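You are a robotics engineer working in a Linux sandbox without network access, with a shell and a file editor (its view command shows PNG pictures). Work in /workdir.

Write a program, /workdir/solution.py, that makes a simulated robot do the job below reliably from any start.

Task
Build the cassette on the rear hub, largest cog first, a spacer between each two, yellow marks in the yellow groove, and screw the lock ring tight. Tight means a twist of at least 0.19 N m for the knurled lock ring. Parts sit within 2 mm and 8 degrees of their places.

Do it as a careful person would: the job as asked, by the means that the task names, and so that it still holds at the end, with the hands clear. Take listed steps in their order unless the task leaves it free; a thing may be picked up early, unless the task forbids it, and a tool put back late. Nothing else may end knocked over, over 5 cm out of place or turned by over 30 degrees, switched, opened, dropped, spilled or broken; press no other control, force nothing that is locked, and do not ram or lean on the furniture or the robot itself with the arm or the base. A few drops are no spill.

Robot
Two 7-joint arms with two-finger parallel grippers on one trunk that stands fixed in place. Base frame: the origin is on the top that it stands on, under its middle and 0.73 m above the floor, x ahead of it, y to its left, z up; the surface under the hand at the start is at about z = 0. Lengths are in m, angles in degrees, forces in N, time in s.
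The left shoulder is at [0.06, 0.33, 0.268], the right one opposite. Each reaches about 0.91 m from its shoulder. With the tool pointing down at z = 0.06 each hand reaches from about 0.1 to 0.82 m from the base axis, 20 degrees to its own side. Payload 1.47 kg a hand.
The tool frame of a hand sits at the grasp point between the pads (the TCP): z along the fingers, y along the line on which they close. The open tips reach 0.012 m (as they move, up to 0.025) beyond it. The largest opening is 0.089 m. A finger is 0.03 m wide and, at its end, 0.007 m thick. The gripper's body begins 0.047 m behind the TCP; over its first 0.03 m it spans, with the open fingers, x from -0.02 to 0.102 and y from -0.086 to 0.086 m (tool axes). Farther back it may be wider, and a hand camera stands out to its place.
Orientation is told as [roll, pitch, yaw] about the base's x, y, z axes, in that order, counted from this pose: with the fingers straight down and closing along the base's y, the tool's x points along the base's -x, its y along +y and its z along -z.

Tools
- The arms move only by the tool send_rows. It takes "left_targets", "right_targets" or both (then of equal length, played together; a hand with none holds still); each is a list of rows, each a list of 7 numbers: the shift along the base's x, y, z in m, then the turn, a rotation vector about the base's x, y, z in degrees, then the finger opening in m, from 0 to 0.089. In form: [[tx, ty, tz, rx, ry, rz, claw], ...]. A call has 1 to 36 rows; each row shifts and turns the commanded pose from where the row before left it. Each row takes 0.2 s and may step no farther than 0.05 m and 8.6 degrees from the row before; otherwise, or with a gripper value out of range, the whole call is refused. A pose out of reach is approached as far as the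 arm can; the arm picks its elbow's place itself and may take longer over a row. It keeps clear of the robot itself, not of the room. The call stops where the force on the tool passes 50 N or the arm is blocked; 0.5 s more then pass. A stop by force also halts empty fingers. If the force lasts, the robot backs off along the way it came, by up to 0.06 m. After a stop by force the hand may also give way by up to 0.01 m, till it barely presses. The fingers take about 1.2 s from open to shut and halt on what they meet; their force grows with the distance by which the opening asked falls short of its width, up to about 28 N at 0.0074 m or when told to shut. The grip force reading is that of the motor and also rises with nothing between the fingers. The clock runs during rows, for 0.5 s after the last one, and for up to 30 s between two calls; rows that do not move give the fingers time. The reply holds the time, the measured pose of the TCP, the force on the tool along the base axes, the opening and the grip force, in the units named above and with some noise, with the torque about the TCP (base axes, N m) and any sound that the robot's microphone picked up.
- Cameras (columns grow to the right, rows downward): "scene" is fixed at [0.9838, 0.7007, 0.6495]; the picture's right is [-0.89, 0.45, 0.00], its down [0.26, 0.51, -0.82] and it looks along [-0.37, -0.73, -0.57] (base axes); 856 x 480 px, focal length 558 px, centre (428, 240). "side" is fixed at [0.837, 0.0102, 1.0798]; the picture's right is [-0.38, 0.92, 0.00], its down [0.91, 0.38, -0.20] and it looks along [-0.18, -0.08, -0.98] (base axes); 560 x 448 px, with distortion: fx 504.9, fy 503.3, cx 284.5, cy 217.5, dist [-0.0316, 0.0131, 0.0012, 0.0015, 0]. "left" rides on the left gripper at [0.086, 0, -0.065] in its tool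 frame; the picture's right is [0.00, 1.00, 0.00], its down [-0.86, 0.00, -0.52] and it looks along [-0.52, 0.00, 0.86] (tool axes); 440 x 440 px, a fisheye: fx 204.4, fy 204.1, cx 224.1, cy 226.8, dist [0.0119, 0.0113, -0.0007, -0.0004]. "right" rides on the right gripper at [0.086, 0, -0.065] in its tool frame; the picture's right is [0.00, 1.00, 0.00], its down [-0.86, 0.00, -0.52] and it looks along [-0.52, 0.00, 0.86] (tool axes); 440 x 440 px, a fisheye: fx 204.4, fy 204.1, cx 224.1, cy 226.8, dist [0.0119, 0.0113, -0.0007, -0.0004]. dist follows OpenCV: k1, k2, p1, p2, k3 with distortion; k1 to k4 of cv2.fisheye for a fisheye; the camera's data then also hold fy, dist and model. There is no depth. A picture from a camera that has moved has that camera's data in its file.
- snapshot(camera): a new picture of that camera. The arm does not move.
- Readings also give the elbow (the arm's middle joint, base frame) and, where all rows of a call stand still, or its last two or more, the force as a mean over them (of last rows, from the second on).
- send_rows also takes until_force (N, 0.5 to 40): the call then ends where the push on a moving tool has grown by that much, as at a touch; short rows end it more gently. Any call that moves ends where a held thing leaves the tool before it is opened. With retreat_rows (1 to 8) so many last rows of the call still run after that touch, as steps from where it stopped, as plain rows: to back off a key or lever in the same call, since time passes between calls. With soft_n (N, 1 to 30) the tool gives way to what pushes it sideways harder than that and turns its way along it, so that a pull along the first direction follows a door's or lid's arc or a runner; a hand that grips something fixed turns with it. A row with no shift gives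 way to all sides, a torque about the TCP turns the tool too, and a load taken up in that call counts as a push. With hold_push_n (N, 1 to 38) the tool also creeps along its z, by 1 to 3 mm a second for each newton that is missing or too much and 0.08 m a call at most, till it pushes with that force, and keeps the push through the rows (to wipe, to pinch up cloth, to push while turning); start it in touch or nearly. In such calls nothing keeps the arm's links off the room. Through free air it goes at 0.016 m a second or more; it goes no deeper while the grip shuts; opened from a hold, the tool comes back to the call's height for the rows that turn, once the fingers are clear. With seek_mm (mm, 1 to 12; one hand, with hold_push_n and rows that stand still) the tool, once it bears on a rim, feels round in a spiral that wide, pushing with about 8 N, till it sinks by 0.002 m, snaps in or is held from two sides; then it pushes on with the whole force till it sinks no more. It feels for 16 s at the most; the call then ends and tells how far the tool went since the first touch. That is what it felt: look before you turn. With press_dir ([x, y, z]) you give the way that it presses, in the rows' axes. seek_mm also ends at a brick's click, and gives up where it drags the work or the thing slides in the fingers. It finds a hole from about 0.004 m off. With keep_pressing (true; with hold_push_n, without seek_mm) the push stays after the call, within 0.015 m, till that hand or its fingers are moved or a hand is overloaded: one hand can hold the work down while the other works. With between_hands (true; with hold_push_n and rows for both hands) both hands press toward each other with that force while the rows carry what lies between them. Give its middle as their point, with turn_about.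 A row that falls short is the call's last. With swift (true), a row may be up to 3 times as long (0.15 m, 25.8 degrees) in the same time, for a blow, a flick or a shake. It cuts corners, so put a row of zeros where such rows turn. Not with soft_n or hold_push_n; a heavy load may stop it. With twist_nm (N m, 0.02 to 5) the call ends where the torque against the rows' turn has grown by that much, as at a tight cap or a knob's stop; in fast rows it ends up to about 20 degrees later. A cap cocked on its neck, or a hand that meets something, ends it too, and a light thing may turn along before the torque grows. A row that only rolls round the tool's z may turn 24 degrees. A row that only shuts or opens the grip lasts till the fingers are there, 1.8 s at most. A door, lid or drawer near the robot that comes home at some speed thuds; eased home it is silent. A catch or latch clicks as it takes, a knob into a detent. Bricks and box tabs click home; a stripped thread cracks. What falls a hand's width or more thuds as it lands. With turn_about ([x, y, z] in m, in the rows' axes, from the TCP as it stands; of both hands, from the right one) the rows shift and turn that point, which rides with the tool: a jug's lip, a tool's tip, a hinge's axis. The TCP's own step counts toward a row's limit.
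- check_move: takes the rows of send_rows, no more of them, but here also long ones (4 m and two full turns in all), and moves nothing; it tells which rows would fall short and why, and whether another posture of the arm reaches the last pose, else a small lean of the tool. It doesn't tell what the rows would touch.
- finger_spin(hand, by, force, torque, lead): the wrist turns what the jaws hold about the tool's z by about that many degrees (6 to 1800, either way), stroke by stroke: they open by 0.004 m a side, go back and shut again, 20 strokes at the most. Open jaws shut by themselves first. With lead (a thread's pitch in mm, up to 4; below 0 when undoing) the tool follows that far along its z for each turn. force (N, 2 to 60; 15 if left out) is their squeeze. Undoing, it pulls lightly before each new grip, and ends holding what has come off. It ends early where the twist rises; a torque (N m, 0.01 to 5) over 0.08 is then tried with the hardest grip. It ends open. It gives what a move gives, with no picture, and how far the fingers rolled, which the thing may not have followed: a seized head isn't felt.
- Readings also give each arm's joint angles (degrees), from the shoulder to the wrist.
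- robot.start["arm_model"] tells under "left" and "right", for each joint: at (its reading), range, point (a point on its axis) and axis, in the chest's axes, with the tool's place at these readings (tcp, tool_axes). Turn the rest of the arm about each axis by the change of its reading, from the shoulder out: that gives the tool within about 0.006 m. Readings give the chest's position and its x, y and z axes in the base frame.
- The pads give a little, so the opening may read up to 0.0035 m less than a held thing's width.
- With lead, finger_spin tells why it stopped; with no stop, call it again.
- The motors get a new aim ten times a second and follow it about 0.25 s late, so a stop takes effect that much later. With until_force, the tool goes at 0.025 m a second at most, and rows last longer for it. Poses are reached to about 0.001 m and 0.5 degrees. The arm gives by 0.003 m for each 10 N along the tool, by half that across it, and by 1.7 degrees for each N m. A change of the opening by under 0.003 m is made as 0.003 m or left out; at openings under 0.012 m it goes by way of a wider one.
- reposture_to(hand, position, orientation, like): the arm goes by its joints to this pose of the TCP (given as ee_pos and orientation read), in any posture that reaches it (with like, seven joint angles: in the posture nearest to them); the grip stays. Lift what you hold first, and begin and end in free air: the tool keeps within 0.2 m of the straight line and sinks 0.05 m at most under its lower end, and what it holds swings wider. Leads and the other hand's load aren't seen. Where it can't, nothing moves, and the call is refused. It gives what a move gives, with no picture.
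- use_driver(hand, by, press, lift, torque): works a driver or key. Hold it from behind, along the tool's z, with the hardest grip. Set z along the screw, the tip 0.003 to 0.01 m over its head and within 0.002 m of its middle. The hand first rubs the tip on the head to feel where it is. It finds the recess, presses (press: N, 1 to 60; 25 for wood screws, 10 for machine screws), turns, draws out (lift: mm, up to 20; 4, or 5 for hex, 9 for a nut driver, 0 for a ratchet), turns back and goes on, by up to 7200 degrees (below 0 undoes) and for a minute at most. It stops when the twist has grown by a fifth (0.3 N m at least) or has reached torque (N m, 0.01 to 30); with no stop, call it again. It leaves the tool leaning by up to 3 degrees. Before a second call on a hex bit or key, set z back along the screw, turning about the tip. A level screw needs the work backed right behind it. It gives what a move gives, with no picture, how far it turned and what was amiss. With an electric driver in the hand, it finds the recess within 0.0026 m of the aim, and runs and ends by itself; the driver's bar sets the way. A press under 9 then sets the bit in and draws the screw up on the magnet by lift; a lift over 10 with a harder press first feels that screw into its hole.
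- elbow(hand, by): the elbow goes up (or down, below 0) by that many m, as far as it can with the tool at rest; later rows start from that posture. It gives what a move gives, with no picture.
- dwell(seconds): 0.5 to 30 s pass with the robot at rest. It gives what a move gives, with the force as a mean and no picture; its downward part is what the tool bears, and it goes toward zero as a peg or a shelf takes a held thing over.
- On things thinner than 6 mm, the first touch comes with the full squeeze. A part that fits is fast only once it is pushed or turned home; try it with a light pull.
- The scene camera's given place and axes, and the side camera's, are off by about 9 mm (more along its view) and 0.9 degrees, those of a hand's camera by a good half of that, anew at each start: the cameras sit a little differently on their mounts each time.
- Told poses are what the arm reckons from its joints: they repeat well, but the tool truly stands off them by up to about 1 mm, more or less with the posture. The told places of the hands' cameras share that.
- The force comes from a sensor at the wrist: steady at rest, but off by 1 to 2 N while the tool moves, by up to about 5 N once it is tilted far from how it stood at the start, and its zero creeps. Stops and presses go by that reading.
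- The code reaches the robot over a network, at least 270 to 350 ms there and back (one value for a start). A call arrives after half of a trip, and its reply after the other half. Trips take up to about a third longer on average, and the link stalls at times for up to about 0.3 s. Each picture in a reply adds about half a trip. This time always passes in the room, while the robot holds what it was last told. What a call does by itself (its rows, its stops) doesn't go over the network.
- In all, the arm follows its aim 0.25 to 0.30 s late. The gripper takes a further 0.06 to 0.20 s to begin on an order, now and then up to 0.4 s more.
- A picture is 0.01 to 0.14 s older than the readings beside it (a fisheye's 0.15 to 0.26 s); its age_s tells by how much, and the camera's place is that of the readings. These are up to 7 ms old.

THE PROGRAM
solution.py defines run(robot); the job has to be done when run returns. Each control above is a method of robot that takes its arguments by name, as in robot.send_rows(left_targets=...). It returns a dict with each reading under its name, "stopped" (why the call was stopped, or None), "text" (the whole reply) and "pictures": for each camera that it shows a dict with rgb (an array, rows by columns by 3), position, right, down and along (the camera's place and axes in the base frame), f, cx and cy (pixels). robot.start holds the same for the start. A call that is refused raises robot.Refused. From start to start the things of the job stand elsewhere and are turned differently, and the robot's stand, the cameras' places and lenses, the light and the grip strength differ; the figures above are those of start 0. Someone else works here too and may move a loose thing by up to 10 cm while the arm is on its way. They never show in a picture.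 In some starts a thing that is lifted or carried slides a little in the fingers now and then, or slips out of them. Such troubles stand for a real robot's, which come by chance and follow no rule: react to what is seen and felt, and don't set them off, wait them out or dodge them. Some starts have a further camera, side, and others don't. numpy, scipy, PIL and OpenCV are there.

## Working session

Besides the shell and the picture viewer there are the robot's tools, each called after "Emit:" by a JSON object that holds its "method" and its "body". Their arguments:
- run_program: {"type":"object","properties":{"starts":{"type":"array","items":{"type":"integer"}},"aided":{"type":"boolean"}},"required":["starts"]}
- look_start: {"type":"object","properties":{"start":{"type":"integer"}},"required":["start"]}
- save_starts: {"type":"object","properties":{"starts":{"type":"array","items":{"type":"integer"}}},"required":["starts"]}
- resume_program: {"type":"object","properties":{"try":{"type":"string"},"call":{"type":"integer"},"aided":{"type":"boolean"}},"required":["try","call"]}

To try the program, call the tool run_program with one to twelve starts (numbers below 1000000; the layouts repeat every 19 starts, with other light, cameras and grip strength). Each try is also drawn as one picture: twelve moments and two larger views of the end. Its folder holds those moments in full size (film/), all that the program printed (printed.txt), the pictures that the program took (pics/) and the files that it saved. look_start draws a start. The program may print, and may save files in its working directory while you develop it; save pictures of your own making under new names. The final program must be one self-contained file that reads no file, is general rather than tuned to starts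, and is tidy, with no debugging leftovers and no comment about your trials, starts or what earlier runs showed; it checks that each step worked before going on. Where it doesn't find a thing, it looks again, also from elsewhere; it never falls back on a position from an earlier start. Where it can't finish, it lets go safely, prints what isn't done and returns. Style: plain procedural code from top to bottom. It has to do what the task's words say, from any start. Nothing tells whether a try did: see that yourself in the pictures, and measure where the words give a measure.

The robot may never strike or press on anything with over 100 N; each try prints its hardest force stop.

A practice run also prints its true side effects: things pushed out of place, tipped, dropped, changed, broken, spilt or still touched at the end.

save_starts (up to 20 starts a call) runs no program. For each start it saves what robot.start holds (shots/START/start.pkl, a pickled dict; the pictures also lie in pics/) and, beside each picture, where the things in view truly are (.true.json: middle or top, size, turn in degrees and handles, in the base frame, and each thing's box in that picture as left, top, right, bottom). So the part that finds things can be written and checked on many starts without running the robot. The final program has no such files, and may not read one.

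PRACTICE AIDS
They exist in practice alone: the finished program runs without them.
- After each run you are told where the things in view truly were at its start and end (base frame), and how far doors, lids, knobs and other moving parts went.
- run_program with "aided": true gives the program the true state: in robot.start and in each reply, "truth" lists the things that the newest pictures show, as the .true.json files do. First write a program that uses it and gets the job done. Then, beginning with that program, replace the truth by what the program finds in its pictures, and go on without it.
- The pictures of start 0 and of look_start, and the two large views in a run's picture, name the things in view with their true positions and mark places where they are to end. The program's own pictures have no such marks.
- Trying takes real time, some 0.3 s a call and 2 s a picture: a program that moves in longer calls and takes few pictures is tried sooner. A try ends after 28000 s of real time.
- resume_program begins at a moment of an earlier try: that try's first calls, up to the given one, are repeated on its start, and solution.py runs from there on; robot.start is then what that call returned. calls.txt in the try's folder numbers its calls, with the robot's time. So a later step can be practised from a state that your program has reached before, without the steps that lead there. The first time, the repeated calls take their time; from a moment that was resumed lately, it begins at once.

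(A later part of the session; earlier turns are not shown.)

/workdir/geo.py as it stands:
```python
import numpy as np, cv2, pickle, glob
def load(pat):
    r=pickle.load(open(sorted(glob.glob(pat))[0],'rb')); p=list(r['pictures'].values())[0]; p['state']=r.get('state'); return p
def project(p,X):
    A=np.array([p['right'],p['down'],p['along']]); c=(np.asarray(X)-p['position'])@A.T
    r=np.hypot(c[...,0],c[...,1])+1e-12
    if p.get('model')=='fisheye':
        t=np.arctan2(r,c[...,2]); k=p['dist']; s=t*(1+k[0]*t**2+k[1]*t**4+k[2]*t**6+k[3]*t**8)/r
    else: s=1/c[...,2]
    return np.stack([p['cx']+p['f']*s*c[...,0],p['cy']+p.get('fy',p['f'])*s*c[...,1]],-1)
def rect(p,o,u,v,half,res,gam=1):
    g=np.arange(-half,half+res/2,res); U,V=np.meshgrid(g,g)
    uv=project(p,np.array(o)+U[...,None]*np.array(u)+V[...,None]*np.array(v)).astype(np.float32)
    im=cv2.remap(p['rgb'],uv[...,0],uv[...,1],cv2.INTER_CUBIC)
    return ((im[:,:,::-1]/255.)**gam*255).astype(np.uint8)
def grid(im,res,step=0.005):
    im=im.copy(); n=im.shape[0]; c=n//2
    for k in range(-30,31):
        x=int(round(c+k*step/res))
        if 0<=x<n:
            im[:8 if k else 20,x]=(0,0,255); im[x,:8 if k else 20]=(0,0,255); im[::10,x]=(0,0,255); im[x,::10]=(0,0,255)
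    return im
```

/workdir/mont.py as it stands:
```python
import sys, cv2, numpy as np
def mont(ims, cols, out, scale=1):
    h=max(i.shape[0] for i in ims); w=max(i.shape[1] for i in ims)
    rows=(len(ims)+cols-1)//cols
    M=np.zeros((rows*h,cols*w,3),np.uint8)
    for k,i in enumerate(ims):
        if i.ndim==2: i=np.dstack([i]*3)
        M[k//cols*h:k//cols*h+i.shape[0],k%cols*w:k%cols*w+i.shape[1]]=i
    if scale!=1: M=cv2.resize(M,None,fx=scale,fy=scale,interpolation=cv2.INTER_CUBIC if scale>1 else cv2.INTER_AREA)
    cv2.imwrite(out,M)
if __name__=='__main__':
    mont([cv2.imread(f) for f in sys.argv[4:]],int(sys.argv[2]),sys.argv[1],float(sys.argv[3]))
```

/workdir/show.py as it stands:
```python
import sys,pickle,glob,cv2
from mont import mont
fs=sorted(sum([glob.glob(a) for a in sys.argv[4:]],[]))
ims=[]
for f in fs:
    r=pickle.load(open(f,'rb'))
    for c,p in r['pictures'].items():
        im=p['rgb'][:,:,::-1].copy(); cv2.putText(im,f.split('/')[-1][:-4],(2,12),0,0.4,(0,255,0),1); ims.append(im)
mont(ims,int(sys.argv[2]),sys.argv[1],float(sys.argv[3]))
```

View /workdir/v/a.png

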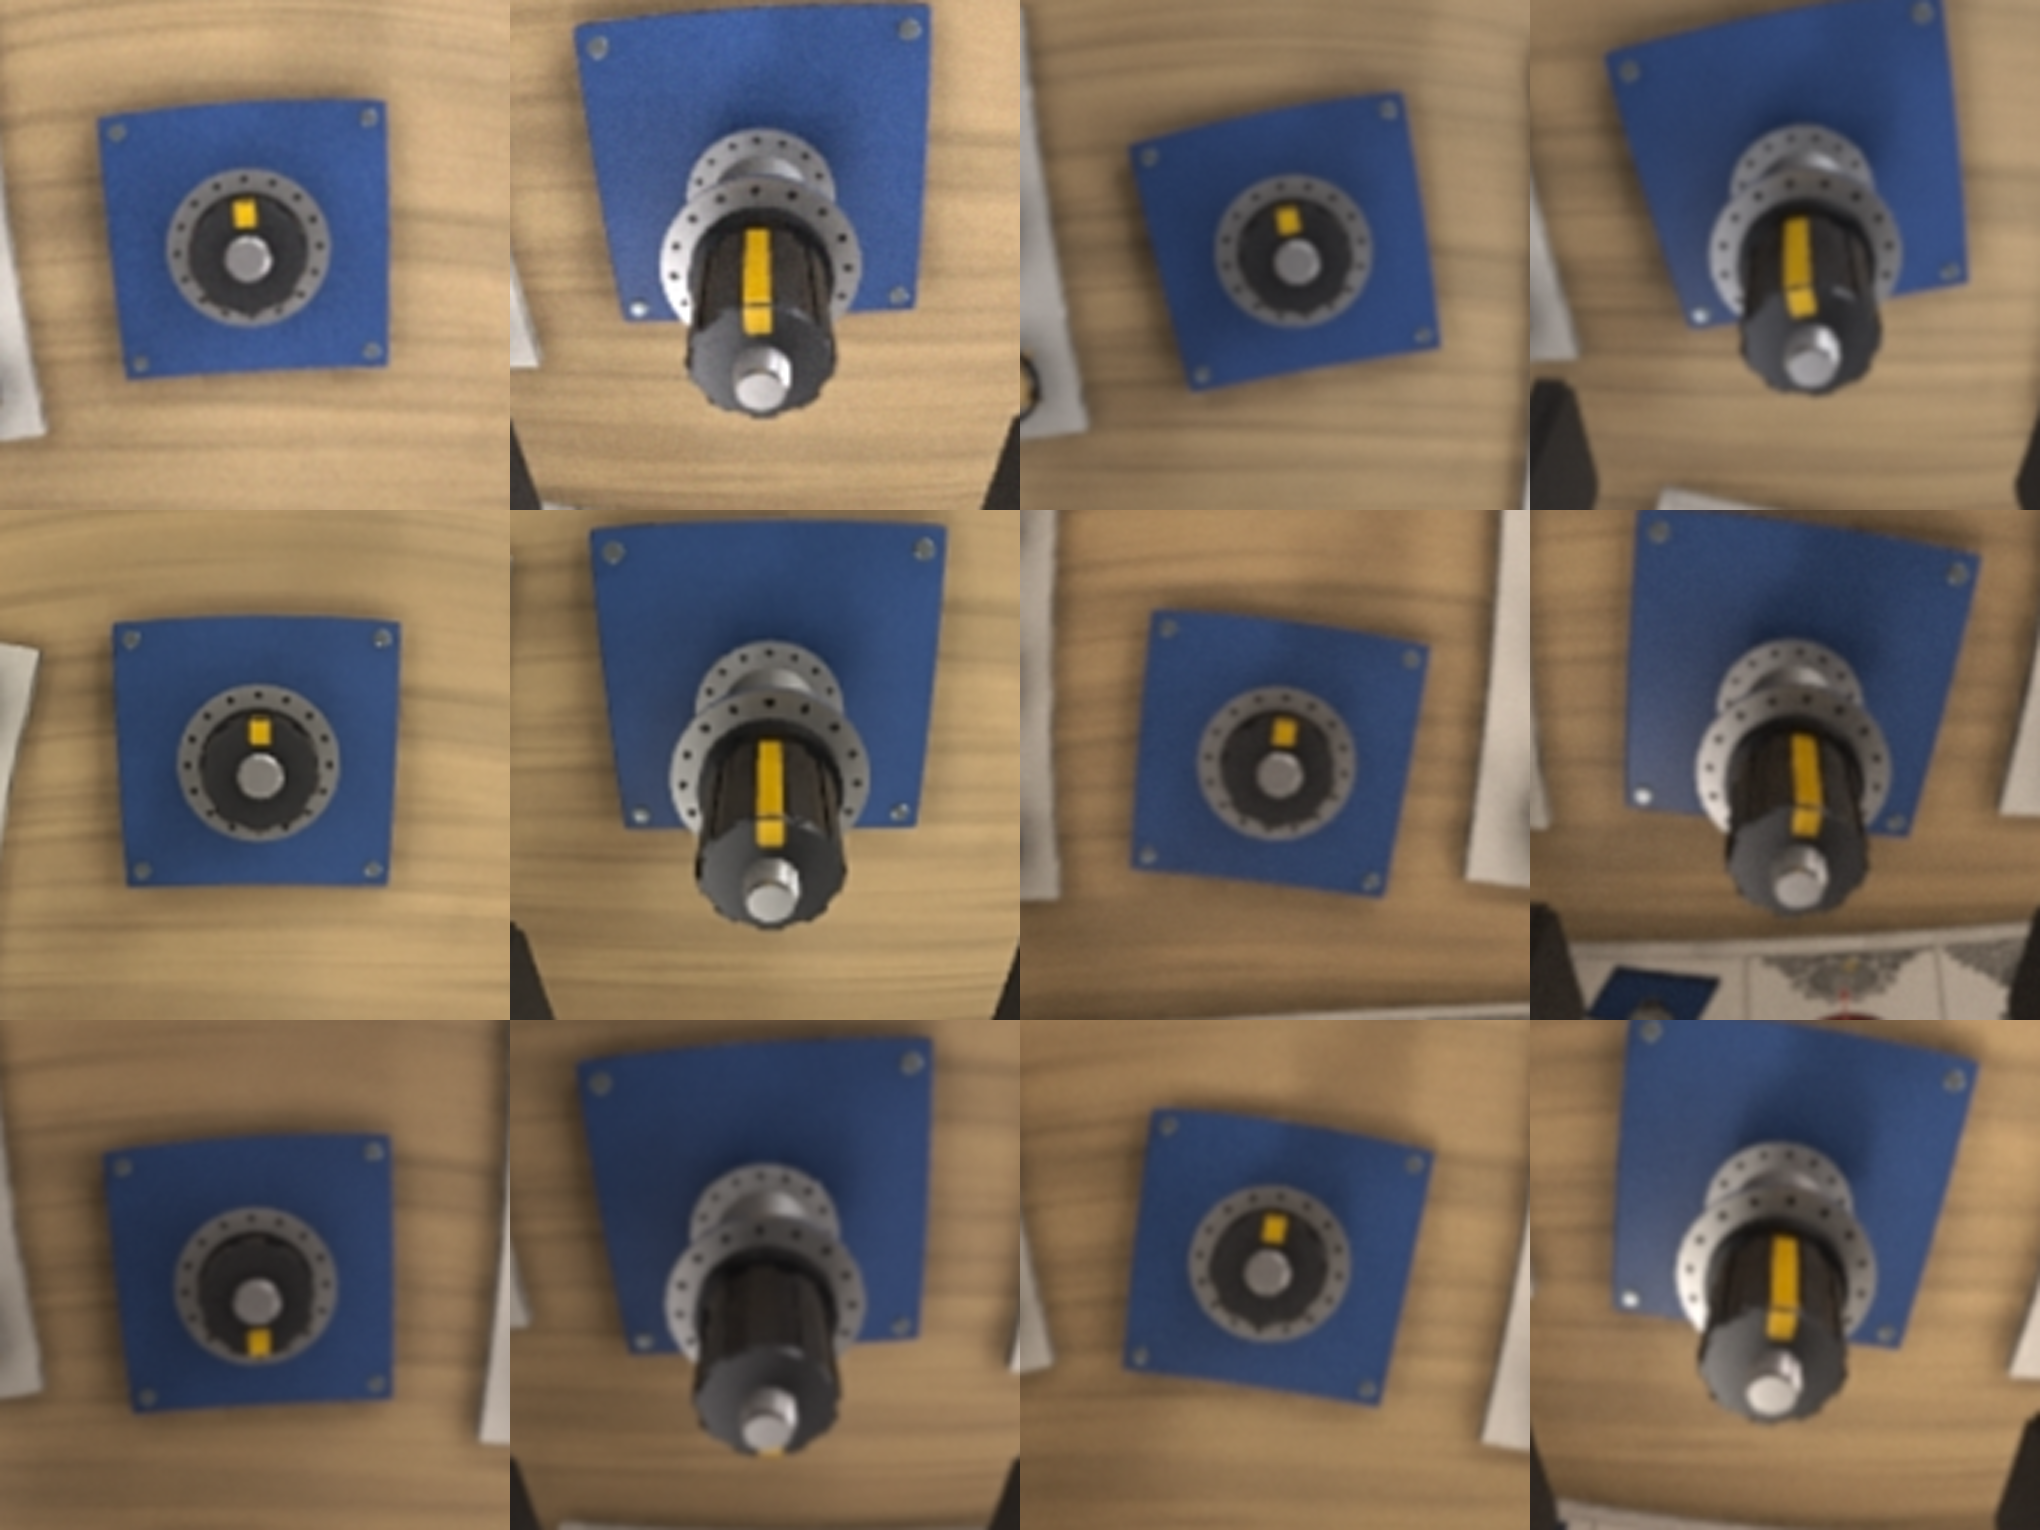

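```bash
cd /workdir && ls runs/008_start0/*.pkl runs/005_start0/*.pkl runs/007_start0/*.pkl | xargs -n1 basename | tr '\n' ' '; python3 show.py v/a.png 4 1.15 'runs/008_start0/s*over*.pkl' 'runs/008_start0/s*28inright*' 'runs/008_start0/s*16inright*'
```

```text
s001_scene_horiz.pkl s002_scene_horiz.pkl s003_left_hubside.pkl s004_scene_horiz.pkl s005_scene_camdown.pkl s006_scene_camup.pkl s007_right_hubtop.pkl s008_right_hubtop.pkl s009_right_c14.pkl s010_right_c12.pkl s011_right_c13.pkl s001_left_pre.pkl s002_left_grip.pkl s003_left_held.pkl s004_left_hub.pkl s005_left_hub.pkl s006_left_in0_0.pkl s007_left_in1_0.pkl s008_left_in2_0.pkl s009_left_in-1_0.pkl s010_left_in-2_0.pkl s011_left_in0_1.pkl s012_left_in0_2.pkl s013_left_in0_-1.pkl s014_left_in0_-2.pkl s001_right_28top.pkl s002_right_28front.pkl s003_left_28inright.pkl s004_left_28edge.pkl s005_scene_28both.pkl s006_right_28over.pkl s007_right_28over.pkl s008_right_28far.pkl s009_scene_28over.pkl s010_right_24top.pkl s011_right_24front.pkl s012_left_24inright.pkl s013_left_24edge.pkl s014_right_24over.pkl s015_right_24over.pkl s016_right_24far.pkl s017_right_21top.pkl s018_right_21front.pkl s019_left_21inright.pkl s020_left_21edge.pkl s021_right_21over.pkl s022_right_21over.pkl s023_right_21far.pkl s024_right_18top.pkl s025_right_18front.pkl s026_left_18inright.pkl s027_left_18edge.pkl s028_right_18over.pkl s029_right_18over.pkl s030_right_18far.pkl s031_right_16top.pkl s032_right_16front.pkl s033_left_16inright.pkl s034_left_16edge.pkl s035_scene_16both.pkl s036_right_16over.pkl s037_right_16over.pkl s038_right_16far.pkl s039_scene_16over.pkl 
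```

View /workdir/v/a.png

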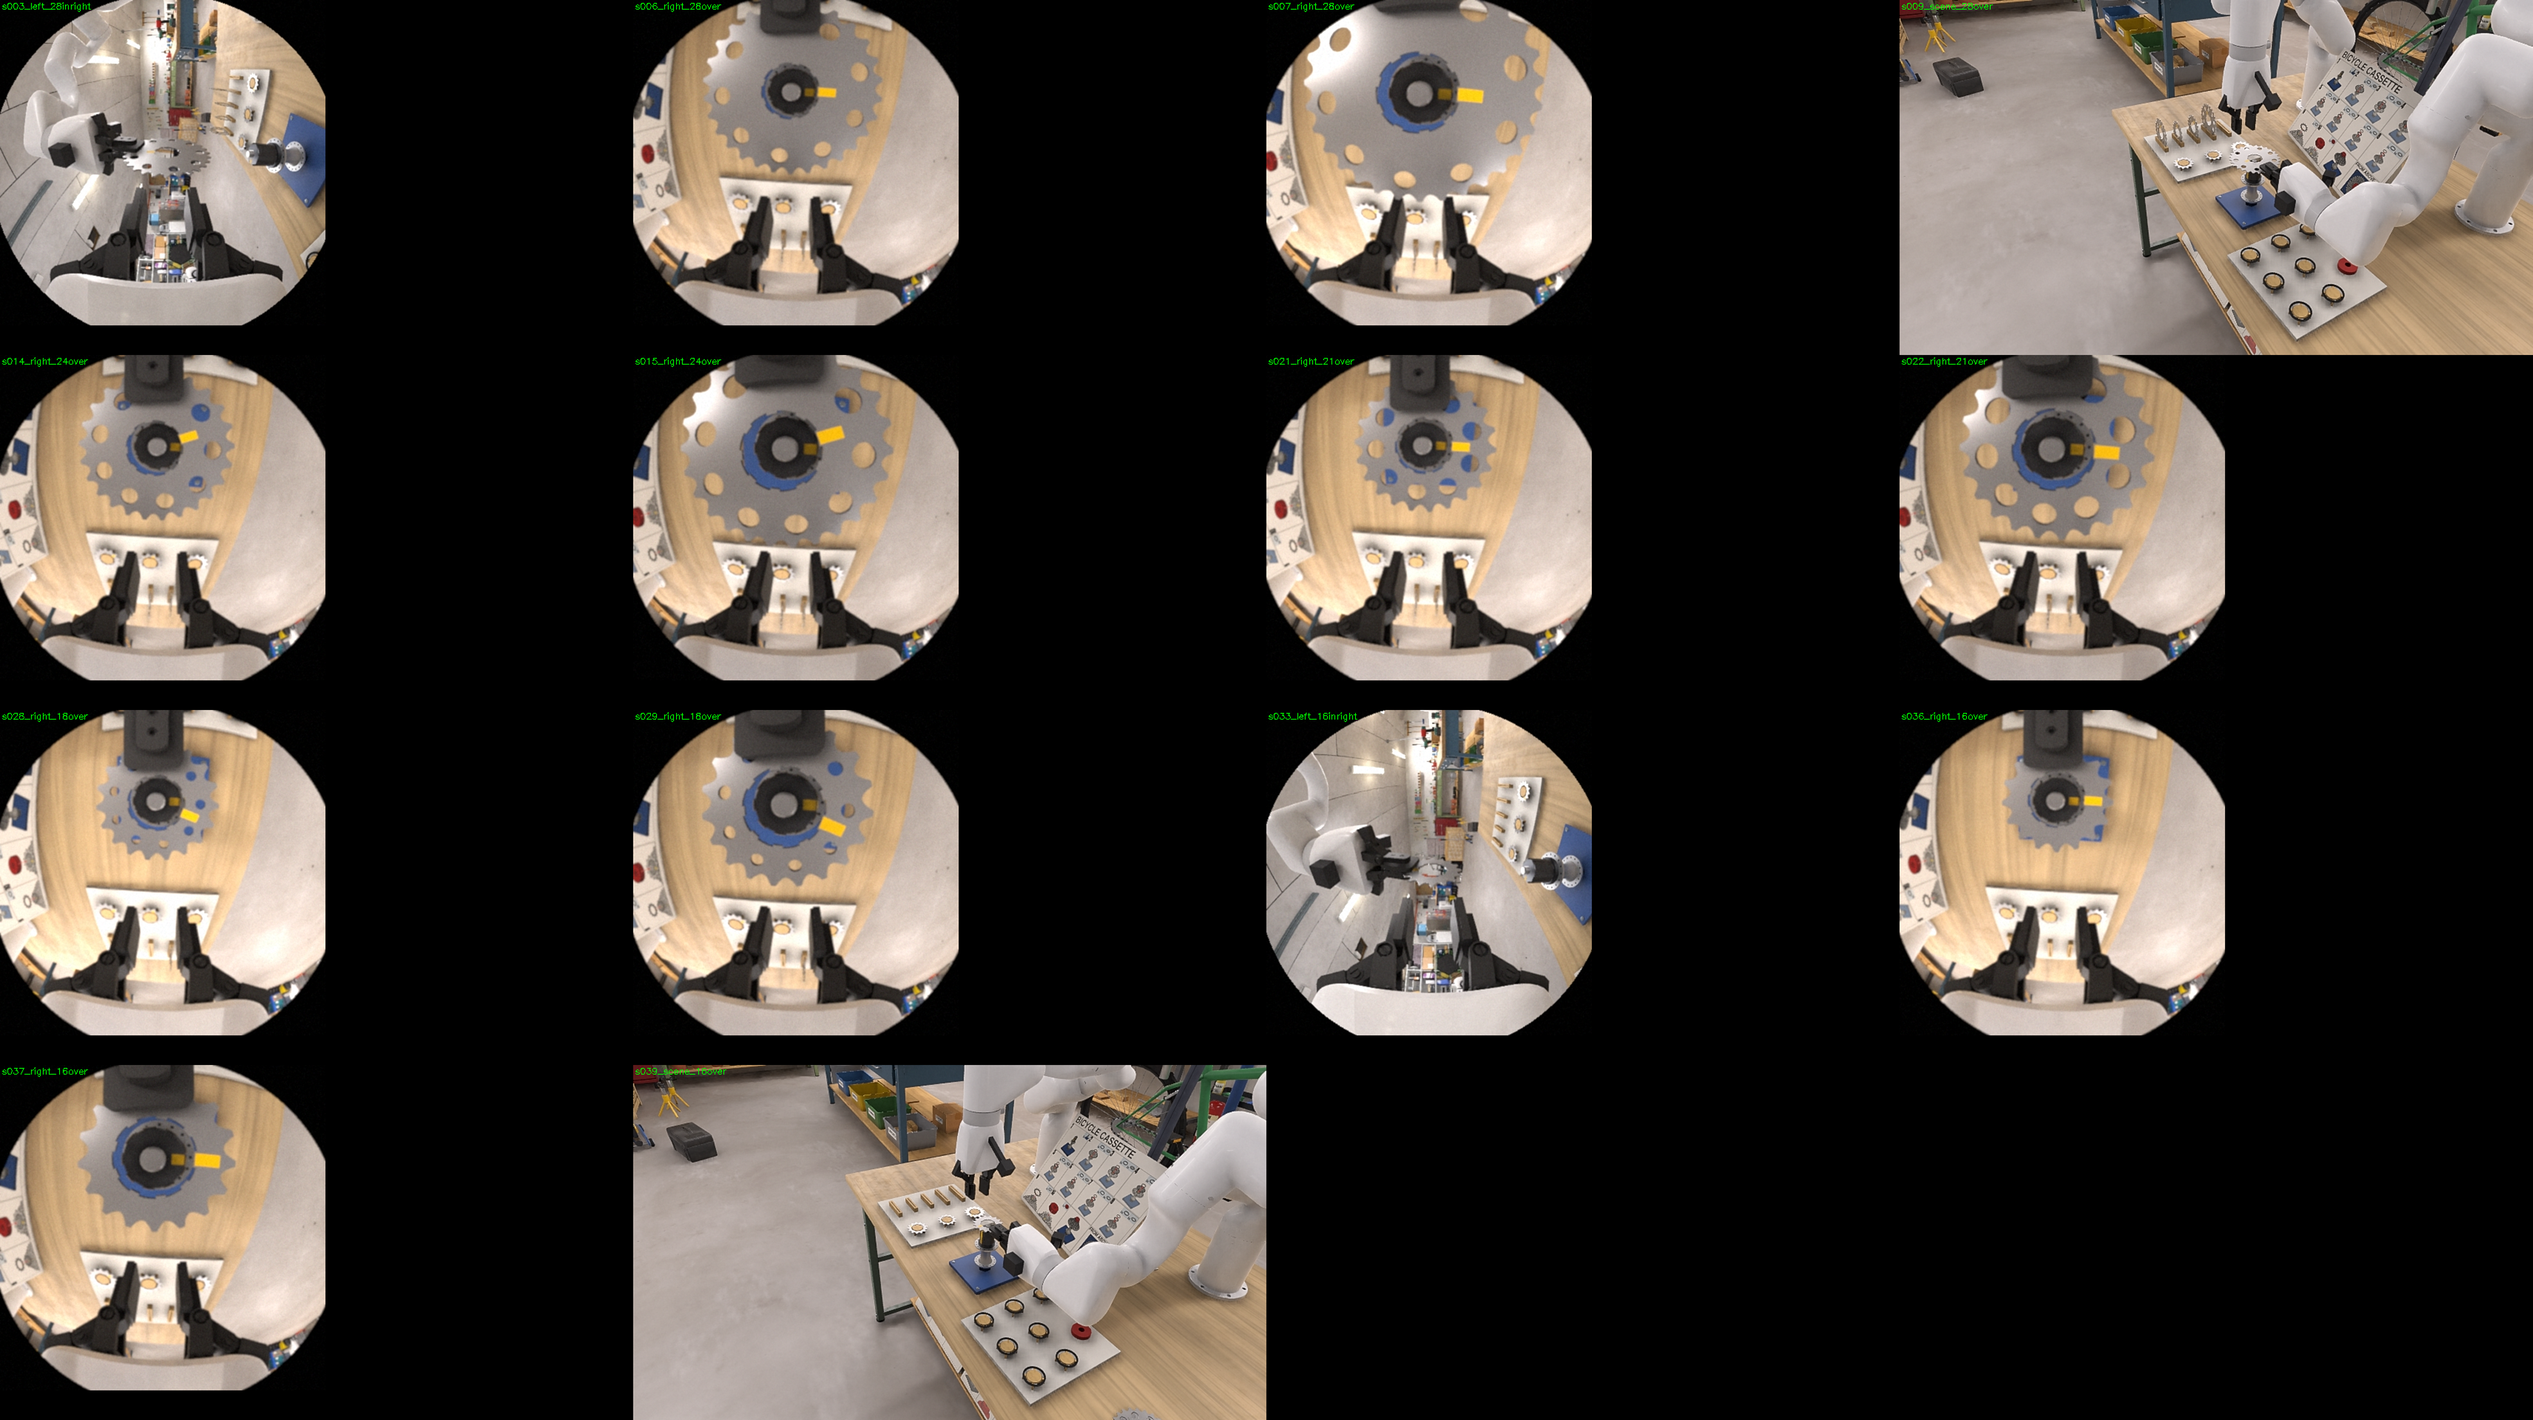

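```bash
mkdir -p /workdir/src && cd /workdir && cat > src/v0.py <<'E'
import cv2
import numpy as np
from scipy.spatial.transform import Rotation

UP = np.array([0.0, 0.0, 1.0])
ANY, BLUE, YELLOW, DARK, BRIGHT, RED = range(6)
TINTS = np.array([[0, 0, 0], [-1, 0, 1], [0.6, 0.4, -1], [-0.4, -0.4, -0.4], [0.4, 0.4, 0.4], [1, -0.7, -0.3]], np.float32)


def heading(azimuth):
    return np.array([np.cos(np.radians(azimuth)), np.sin(np.radians(azimuth)), 0.0])


def turn(vector):
    return Rotation.from_rotvec(vector, degrees=True).as_matrix()


def wrap(angle, period=360.0):
    return (angle + period / 2) % period - period / 2


def make_view(picture):
    image = cv2.GaussianBlur(picture["rgb"].astype(np.float32), (0, 0), 0.6)
    axes = np.array([picture["right"], picture["down"], picture["along"]], float)
    return dict(image=image, position=np.array(picture["position"], float), axes=Rotation.from_matrix(axes).as_matrix(),
                focal=np.array([picture["f"], picture["fy"]]), centre=np.array([picture["cx"], picture["cy"]]),
                dist=np.array(picture["dist"], float))


def mounted(view, mount):
    return dict(view, position=view["position"] + mount[:3] @ view["axes"], axes=turn(mount[3:6]) @ view["axes"])


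def project(view, points):
    local = (points - view["position"]) @ view["axes"].T
    radius = np.hypot(local[..., 0], local[..., 1]) + 1e-12
    angle = np.arctan2(radius, local[..., 2])
    bent = angle * np.polyval([*view["dist"][3::-1], 1.0], angle ** 2)
    return view["centre"] + view["focal"] * local[..., :2] * (bent / radius)[..., None]


def in_picture(view, pixels):
    size = np.array(view["image"].shape[1::-1])
    return (np.linalg.norm(pixels - view["centre"], axis=-1) < 232) & ((pixels > 3) & (pixels < size - 4)).all(axis=-1)


def sample(view, pixels):
    pixels = pixels.astype(np.float32)
    return cv2.remap(view["image"], pixels[..., 0], pixels[..., 1], cv2.INTER_CUBIC, borderMode=cv2.BORDER_REPLICATE)


def outline(points, z, kind, depth=0.0, step=0.001):
    closed = np.vstack([points, points[:1]])
    along = np.r_[0, np.cumsum(np.linalg.norm(np.diff(closed, axis=0), axis=1))]
    count = int(along[-1] / step)
    at = (np.arange(count) + 0.5) * along[-1] / count
    before, here, after = (np.c_[np.interp((at + d) % along[-1], along, closed[:, 0]), np.interp((at + d) % along[-1], along, closed[:, 1])] for d in (-step / 2, 0, step / 2))
    chord = after - before
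    length = np.linalg.norm(chord, axis=1)
    rows = np.c_[here, np.full(count, z), chord[:, 1] / length, -chord[:, 0] / length, np.zeros(count), np.full(count, depth), np.full(count, kind)]
    return rows[length > 0.95 * step]


def circle(radius, centre=(0, 0)):
    angle = np.linspace(0, 2 * np.pi, 180, endpoint=False)
    return np.c_[np.cos(angle), np.sin(angle)] * radius + centre


def box(x0, x1, half):
    return np.array([[x0, -half], [x1, -half], [x1, half], [x0, half]])


def find_edges(view, shape, origin, axes, reach, hidden=None):
    points = origin + shape[:, :3] @ axes.T
    normals = shape[:, 3:6] @ axes.T
    sight = view["position"] - points
    facing = (sight * normals).sum(axis=1) > 0
    drop = shape[:, 6] * (facing == (sight @ axes[:, 2] > 0))
    local = shape[:, :3] - drop[:, None] * UP
    points = origin + local @ axes.T
    pixels = project(view, points)
    tangent = project(view, points + 1e-4 * np.cross(axes[:, 2], normals)) - pixels
    across = tangent[:, ::-1] * [1, -1] / np.linalg.norm(tangent, axis=1)[:, None]
    across *= np.sign(((project(view, points + 1e-4 * normals) - pixels) * across).sum(axis=1))[:, None]
    keep = in_picture(view, pixels)
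    if hidden is not None:
        keep &= ~hidden(view["position"], points)
    local, pixels, across, kind = local[keep], pixels[keep], across[keep], shape[keep, 7].astype(int)
    if not keep.any():
        return local, pixels, across, np.zeros(0)
    offsets = np.arange(-reach - 1, reach + 1.01, 0.5)
    profile = sample(view, pixels[:, None] + offsets[:, None] * across[:, None])
    slope = profile[:, :-2] - profile[:, 2:]
    slope = np.where((kind == ANY)[:, None], np.linalg.norm(slope, axis=2) * 0.7, np.einsum("ntc,nc->nt", slope, TINTS[kind]))
    inner = slope[:, 1:-1]
    peaks = np.where((inner >= slope[:, :-2]) & (inner > slope[:, 2:]), inner, 0)
    best = np.argmax(peaks * np.exp(-0.5 * (offsets[2:-2] / reach) ** 2), axis=1)
    index = np.arange(len(best))
    low, top, high = slope[index, best], slope[index, best + 1], slope[index, best + 2]
    shift = offsets[best + 2] + 0.25 * np.clip((high - low) / np.maximum(2 * top - low - high, 1e-6), -1, 1)
    weight = np.clip((peaks[index, best] - 2) / 8, 0, 1)
    return local, pixels + shift[:, None] * across, across, weight


def fit(scene, guess, spread, reaches=(3, 2, 1.5, 1.5), hidden=None):
    guess, spread = np.array(guess, float), np.array(spread, float)
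    x = guess.copy()
    for reach in reaches:
        edges = [find_edges(*item, reach, hidden) for item in scene(x)]

        def misses(x):
            return np.concatenate([((project(view, origin + local @ axes.T) - found) * across).sum(axis=1)
                                   for (view, _, origin, axes), (local, found, across, _) in zip(scene(x), edges)])

        weight = np.concatenate([edge[3] for edge in edges])
        miss = misses(x)
        slopes = np.array([(misses(x + step) - miss) / 0.01 for step in np.diag(0.01 * spread)]).T
        change = np.zeros(len(x))
        for scale in np.geomspace(reach, max(0.3, reach / 5), 8):
            trust = weight / (1 + ((miss + slopes @ change) / scale) ** 2) ** 2
            change = -np.linalg.solve(slopes.T @ (trust[:, None] * slopes) + np.eye(len(x)),
                                      slopes.T @ (trust * miss) + (x - guess) / spread)
        x += change * spread
    miss = miss + slopes @ change
    fit.last = (edges, miss, weight)
    return x, float((weight * (np.abs(miss) < 0.6)).sum() / max(len(miss), 30))


def behind_cylinder(eye, points, centre, radius, low, high):
    ray = eye - points
    rise = np.where(np.abs(ray[:, 2]) < 1e-6, 1e-6, ray[:, 2])
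    limits = np.clip(np.sort([(low - points[:, 2]) / rise, (high - points[:, 2]) / rise], axis=0), 0, 1)
    offset = points[:, :2] - centre[:2]
    nearest = np.clip(-(offset * ray[:, :2]).sum(axis=1) / ((ray[:, :2] ** 2).sum(axis=1) + 1e-12), *limits)
    return (limits[1] > limits[0]) & (np.linalg.norm(offset + nearest[:, None] * ray[:, :2], axis=1) < radius)
E
cat > dev.py <<'E'
import sys,glob,pickle; sys.path.insert(0,'/workdir/src')
import numpy as np,cv2
from mont import mont
from geo import load
def drawfit(M,scene,x,zoom=3,half=None,pts=True):
    edges,miss,w=M.fit.last; out=[]; k=0; ims={}
    for (view,shape,o,A),(local,found,across,wt) in zip(scene(x),edges):
        key=id(view['image'])
        if key not in ims: ims[key]=[cv2.resize(np.clip(view['image'],0,255).astype(np.uint8)[:,:,::-1],None,fx=zoom,fy=zoom,interpolation=cv2.INTER_CUBIC),[]]
        im=ims[key][0]; px=M.project(view,o+local@A.T); ims[key][1].append(px)
        for p,m,ww in zip(px,miss[k:k+len(px)],wt):
            q=tuple(int(round(a*8)) for a in (p+.5)*zoom-.5)
            cv2.circle(im,q,8,(0,255,0) if abs(m)<0.6 and ww>0.3 else (0,0,255),-1,cv2.LINE_AA,3)
        k+=len(px)
    for im,px in ims.values():
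        px=np.vstack(px); c=(px.max(0)+px.min(0))/2; h=half or int((px.max(0)-px.min(0)).max()/2+8)
        out.append(cv2.getRectSubPix(im,(2*h*zoom,2*h*zoom),tuple(map(float,c*zoom))))
    return out
def tile(ims,cols,path,size=500):
    mont([cv2.resize(i,(size,size),interpolation=cv2.INTER_AREA) for i in ims],cols,path)
E
cat > cal1.py <<'E'
from dev import *
import v0 as M
from v0 import *
import time
np.set_printoptions(precision=2,suppress=True,linewidth=200)
def hubshape(g):
    return [outline(box(-g[0],g[0],g[0]),g[1],BLUE,g[1],0.005),outline(circle(g[2]),g[3],ANY,0.002,0.002),
       outline(circle(g[4]),g[5],BRIGHT,0,0.001),outline(box(g[6],g[7],g[8]),g[9],YELLOW,0,0.001)]
G=np.array([0.065,0.008,0.0275,0.086,0.006,0.136,0.0093,0.0163,0.003,0.126])
base=hubshape(G)
def hs(g):
    a,b,c,d=[s.copy() for s in base]
    a[:,:2]*=g[0]/G[0]; a[:,2]=g[1]; b[:,:2]*=g[2]/G[2]; b[:,2]=g[3]; c[:,:2]*=g[4]/G[4]; c[:,2]=g[5]
    d[:,0]=g[6]+(d[:,0]-G[6])*(g[7]-g[6])/(G[7]-G[6]); d[:,1]*=g[8]/G[8]; d[:,2]=g[9]
    return np.vstack([a,b,c,d])
ims=[]
for s in (0,4,5,7,9,10,13,18):
    d=f'runs/009_start{s}/'
    st=pickle.load(open(d+'start.pkl','rb'))
    hub=[t for t in st['truth'] if t['name']=='rear hub'][0]
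    c=np.array(hub['centre'])
    for h in ('left','right'):
        t0=time.time()
        views=[make_view(load(f)) for f in sorted(glob.glob(d+f'*{h}_cal*'))]
        def scene(x):
            sh=hs(x[9:]); A=turn([0,0,x[8]]); o=np.r_[x[6:8],0]
            return [(mounted(v,x[:6]),sh,o,A) for v in views]
        def hidden(eye,P):
            r=np.linalg.norm(P[:,:2]-c[:2],axis=1); near=((eye-P)[:,:2]*(P[:,:2]-c[:2])).sum(1)>0.02*r
            return (P[:,2]<0.1)&behind_cylinder(eye,P,c,0.021,0.07,0.13)|(P[:,2]<0.05)&behind_cylinder(eye,P,c,0.031,0.01,0.09)|(P[:,2]<0.131)&behind_cylinder(eye,P,c,0.0075,0.12,0.136)|(P[:,2]>0.131)&near
        x=np.r_[np.zeros(6),c[:2],hub['yaw']-90,G]
        sp=np.r_[[0.005]*3,[0.6]*3,0.005,0.005,2,[1e-6]*10]
        x,q=fit(scene,x,sp,(14,8,4,2),hidden)
        sp[9:]=0.002
        x,q=fit(scene,x,sp,(2,1.5,1.5),hidden)
        print(s,h[0],x[:3]*1000,x[3:6],(x[6:8]-c[:2])*1000,round(x[8]-hub['yaw']+90,2),x[9:]*1000,round(q,2),np.median(abs(fit.last[1])).round(3))
        if s in (0,10): ims+=drawfit(M,scene,x)
tile(ims,4,'v/a.png')
E
python3 cal1.py
```

```text
0 l [1.13 4.01 4.06] [-0.62  0.49 -0.81] [0.65 1.49] -0.69 [ 65.    8.   27.5  86.    6.  136.    9.3  16.3   3.  126. ] 0.65 0.298
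0 r [ 5.76 -4.97  4.64] [-0.04 -0.25  0.38] [-0.27  0.71] 0.14 [ 65.    8.   27.5  86.    6.  136.    9.3  16.3   3.  126. ] 0.64 0.331
4 l [-2.83  2.06 -6.1 ] [0.4  0.61 0.2 ] [ 0.62 -1.06] -0.72 [ 65.    8.   27.5  86.    6.  136.    9.3  16.3   3.  126. ] 0.59 0.318
4 r [-0.85 -0.18 11.  ] [0.02 0.15 0.31] [ 1.66 -0.24] 0.31 [ 65.    8.   27.5  86.    6.  136.    9.3  16.3   3.  126. ] 0.64 0.259
5 l [-0.91  1.37  2.64] [-0.42  0.04 -0.15] [ 0.8  -0.43] 0.33 [ 65.    8.   27.5  86.    6.  136.    9.3  16.3   3.  126. ] 0.72 0.193
5 r [ -3.41   0.68 -16.68] [-0.5  -0.27 -0.19] [ 0.21 -0.94] 0.15 [ 65.    8.   27.5  86.    6.  136.    9.3  16.3   3.  126. ] 0.69 0.221
7 l [-2.37  8.13 -2.39] [-1.14 -0.02 -1.16] [-0.77 -0.48] -0.62 [ 65.    8.   27.5  86.    6.  136.    9.3  16.3   3.  126. ] 0.69 0.342
7 r [  2.79   2.65 -10.36] [-0.92  0.33  0.53] [-0.3  -1.52] 0.17 [ 65.    8.   27.5  86.    6.  136.    9.3  16.3   3.  126. ] 0.7 0.276
9 l [-0.21  0.42 -4.01] [-0.93 -0.15 -0.47] [ 0.51 -0.51] -0.1 [ 65.    8.   27.5  86.    6.  136.    9.3  16.3   3.  126. ] 0.69 0.357
9 r [1.33 0.62 7.34] [-0.55 -0.51  0.45] [0.48 0.89] 0.47 [ 65.    8.   27.5  86.    6.  136.    9.3  16.3   3.  126. ] 0.73 0.268
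10 l [-1.5  -0.47  2.17] [-0.71 -0.57  0.25] [-0.67 -0.35] 0.13 [ 65.    8.   27.5  86.    6.  136.    9.3  16.3   3.  126. ] 0.7 0.238
10 r [-1.76 -2.55 -0.7 ] [ 0.01 -0.17 -0.04] [ 0.37 -1.39] -0.21 [ 65.    8.   27.5  86.    6.  136.    9.3  16.3   3.  126. ] 0.72 0.2
13 l [1.82 6.2  2.46] [-0.34  0.16  0.37] [-0.27  1.18] -0.1 [ 65.    8.   27.5  86.    6.  136.    9.3  16.3   3.  126. ] 0.68 0.305
13 r [-0.24 -0.47 14.85] [-0.57 -0.55 -0.11] [-0.05  0.52] -0.06 [ 65.    8.   27.5  86.    6.  136.    9.3  16.3   3.  126. ] 0.64 0.3
18 l [ 3.79  2.3  10.95] [-0.32 -0.36 -0.11] [-0.22  0.57] -0.67 [ 65.    8.   27.5  86.    6.  136.    9.3  16.3   3.  126. ] 0.72 0.262
18 r [5.53 3.21 5.89] [-0.29 -0.66 -0.37] [-0.07 -0.52] -0.13 [ 65.    8.   27.5  86.    6.  136.    9.3  16.3   3.  126. ] 0.71 0.261
```

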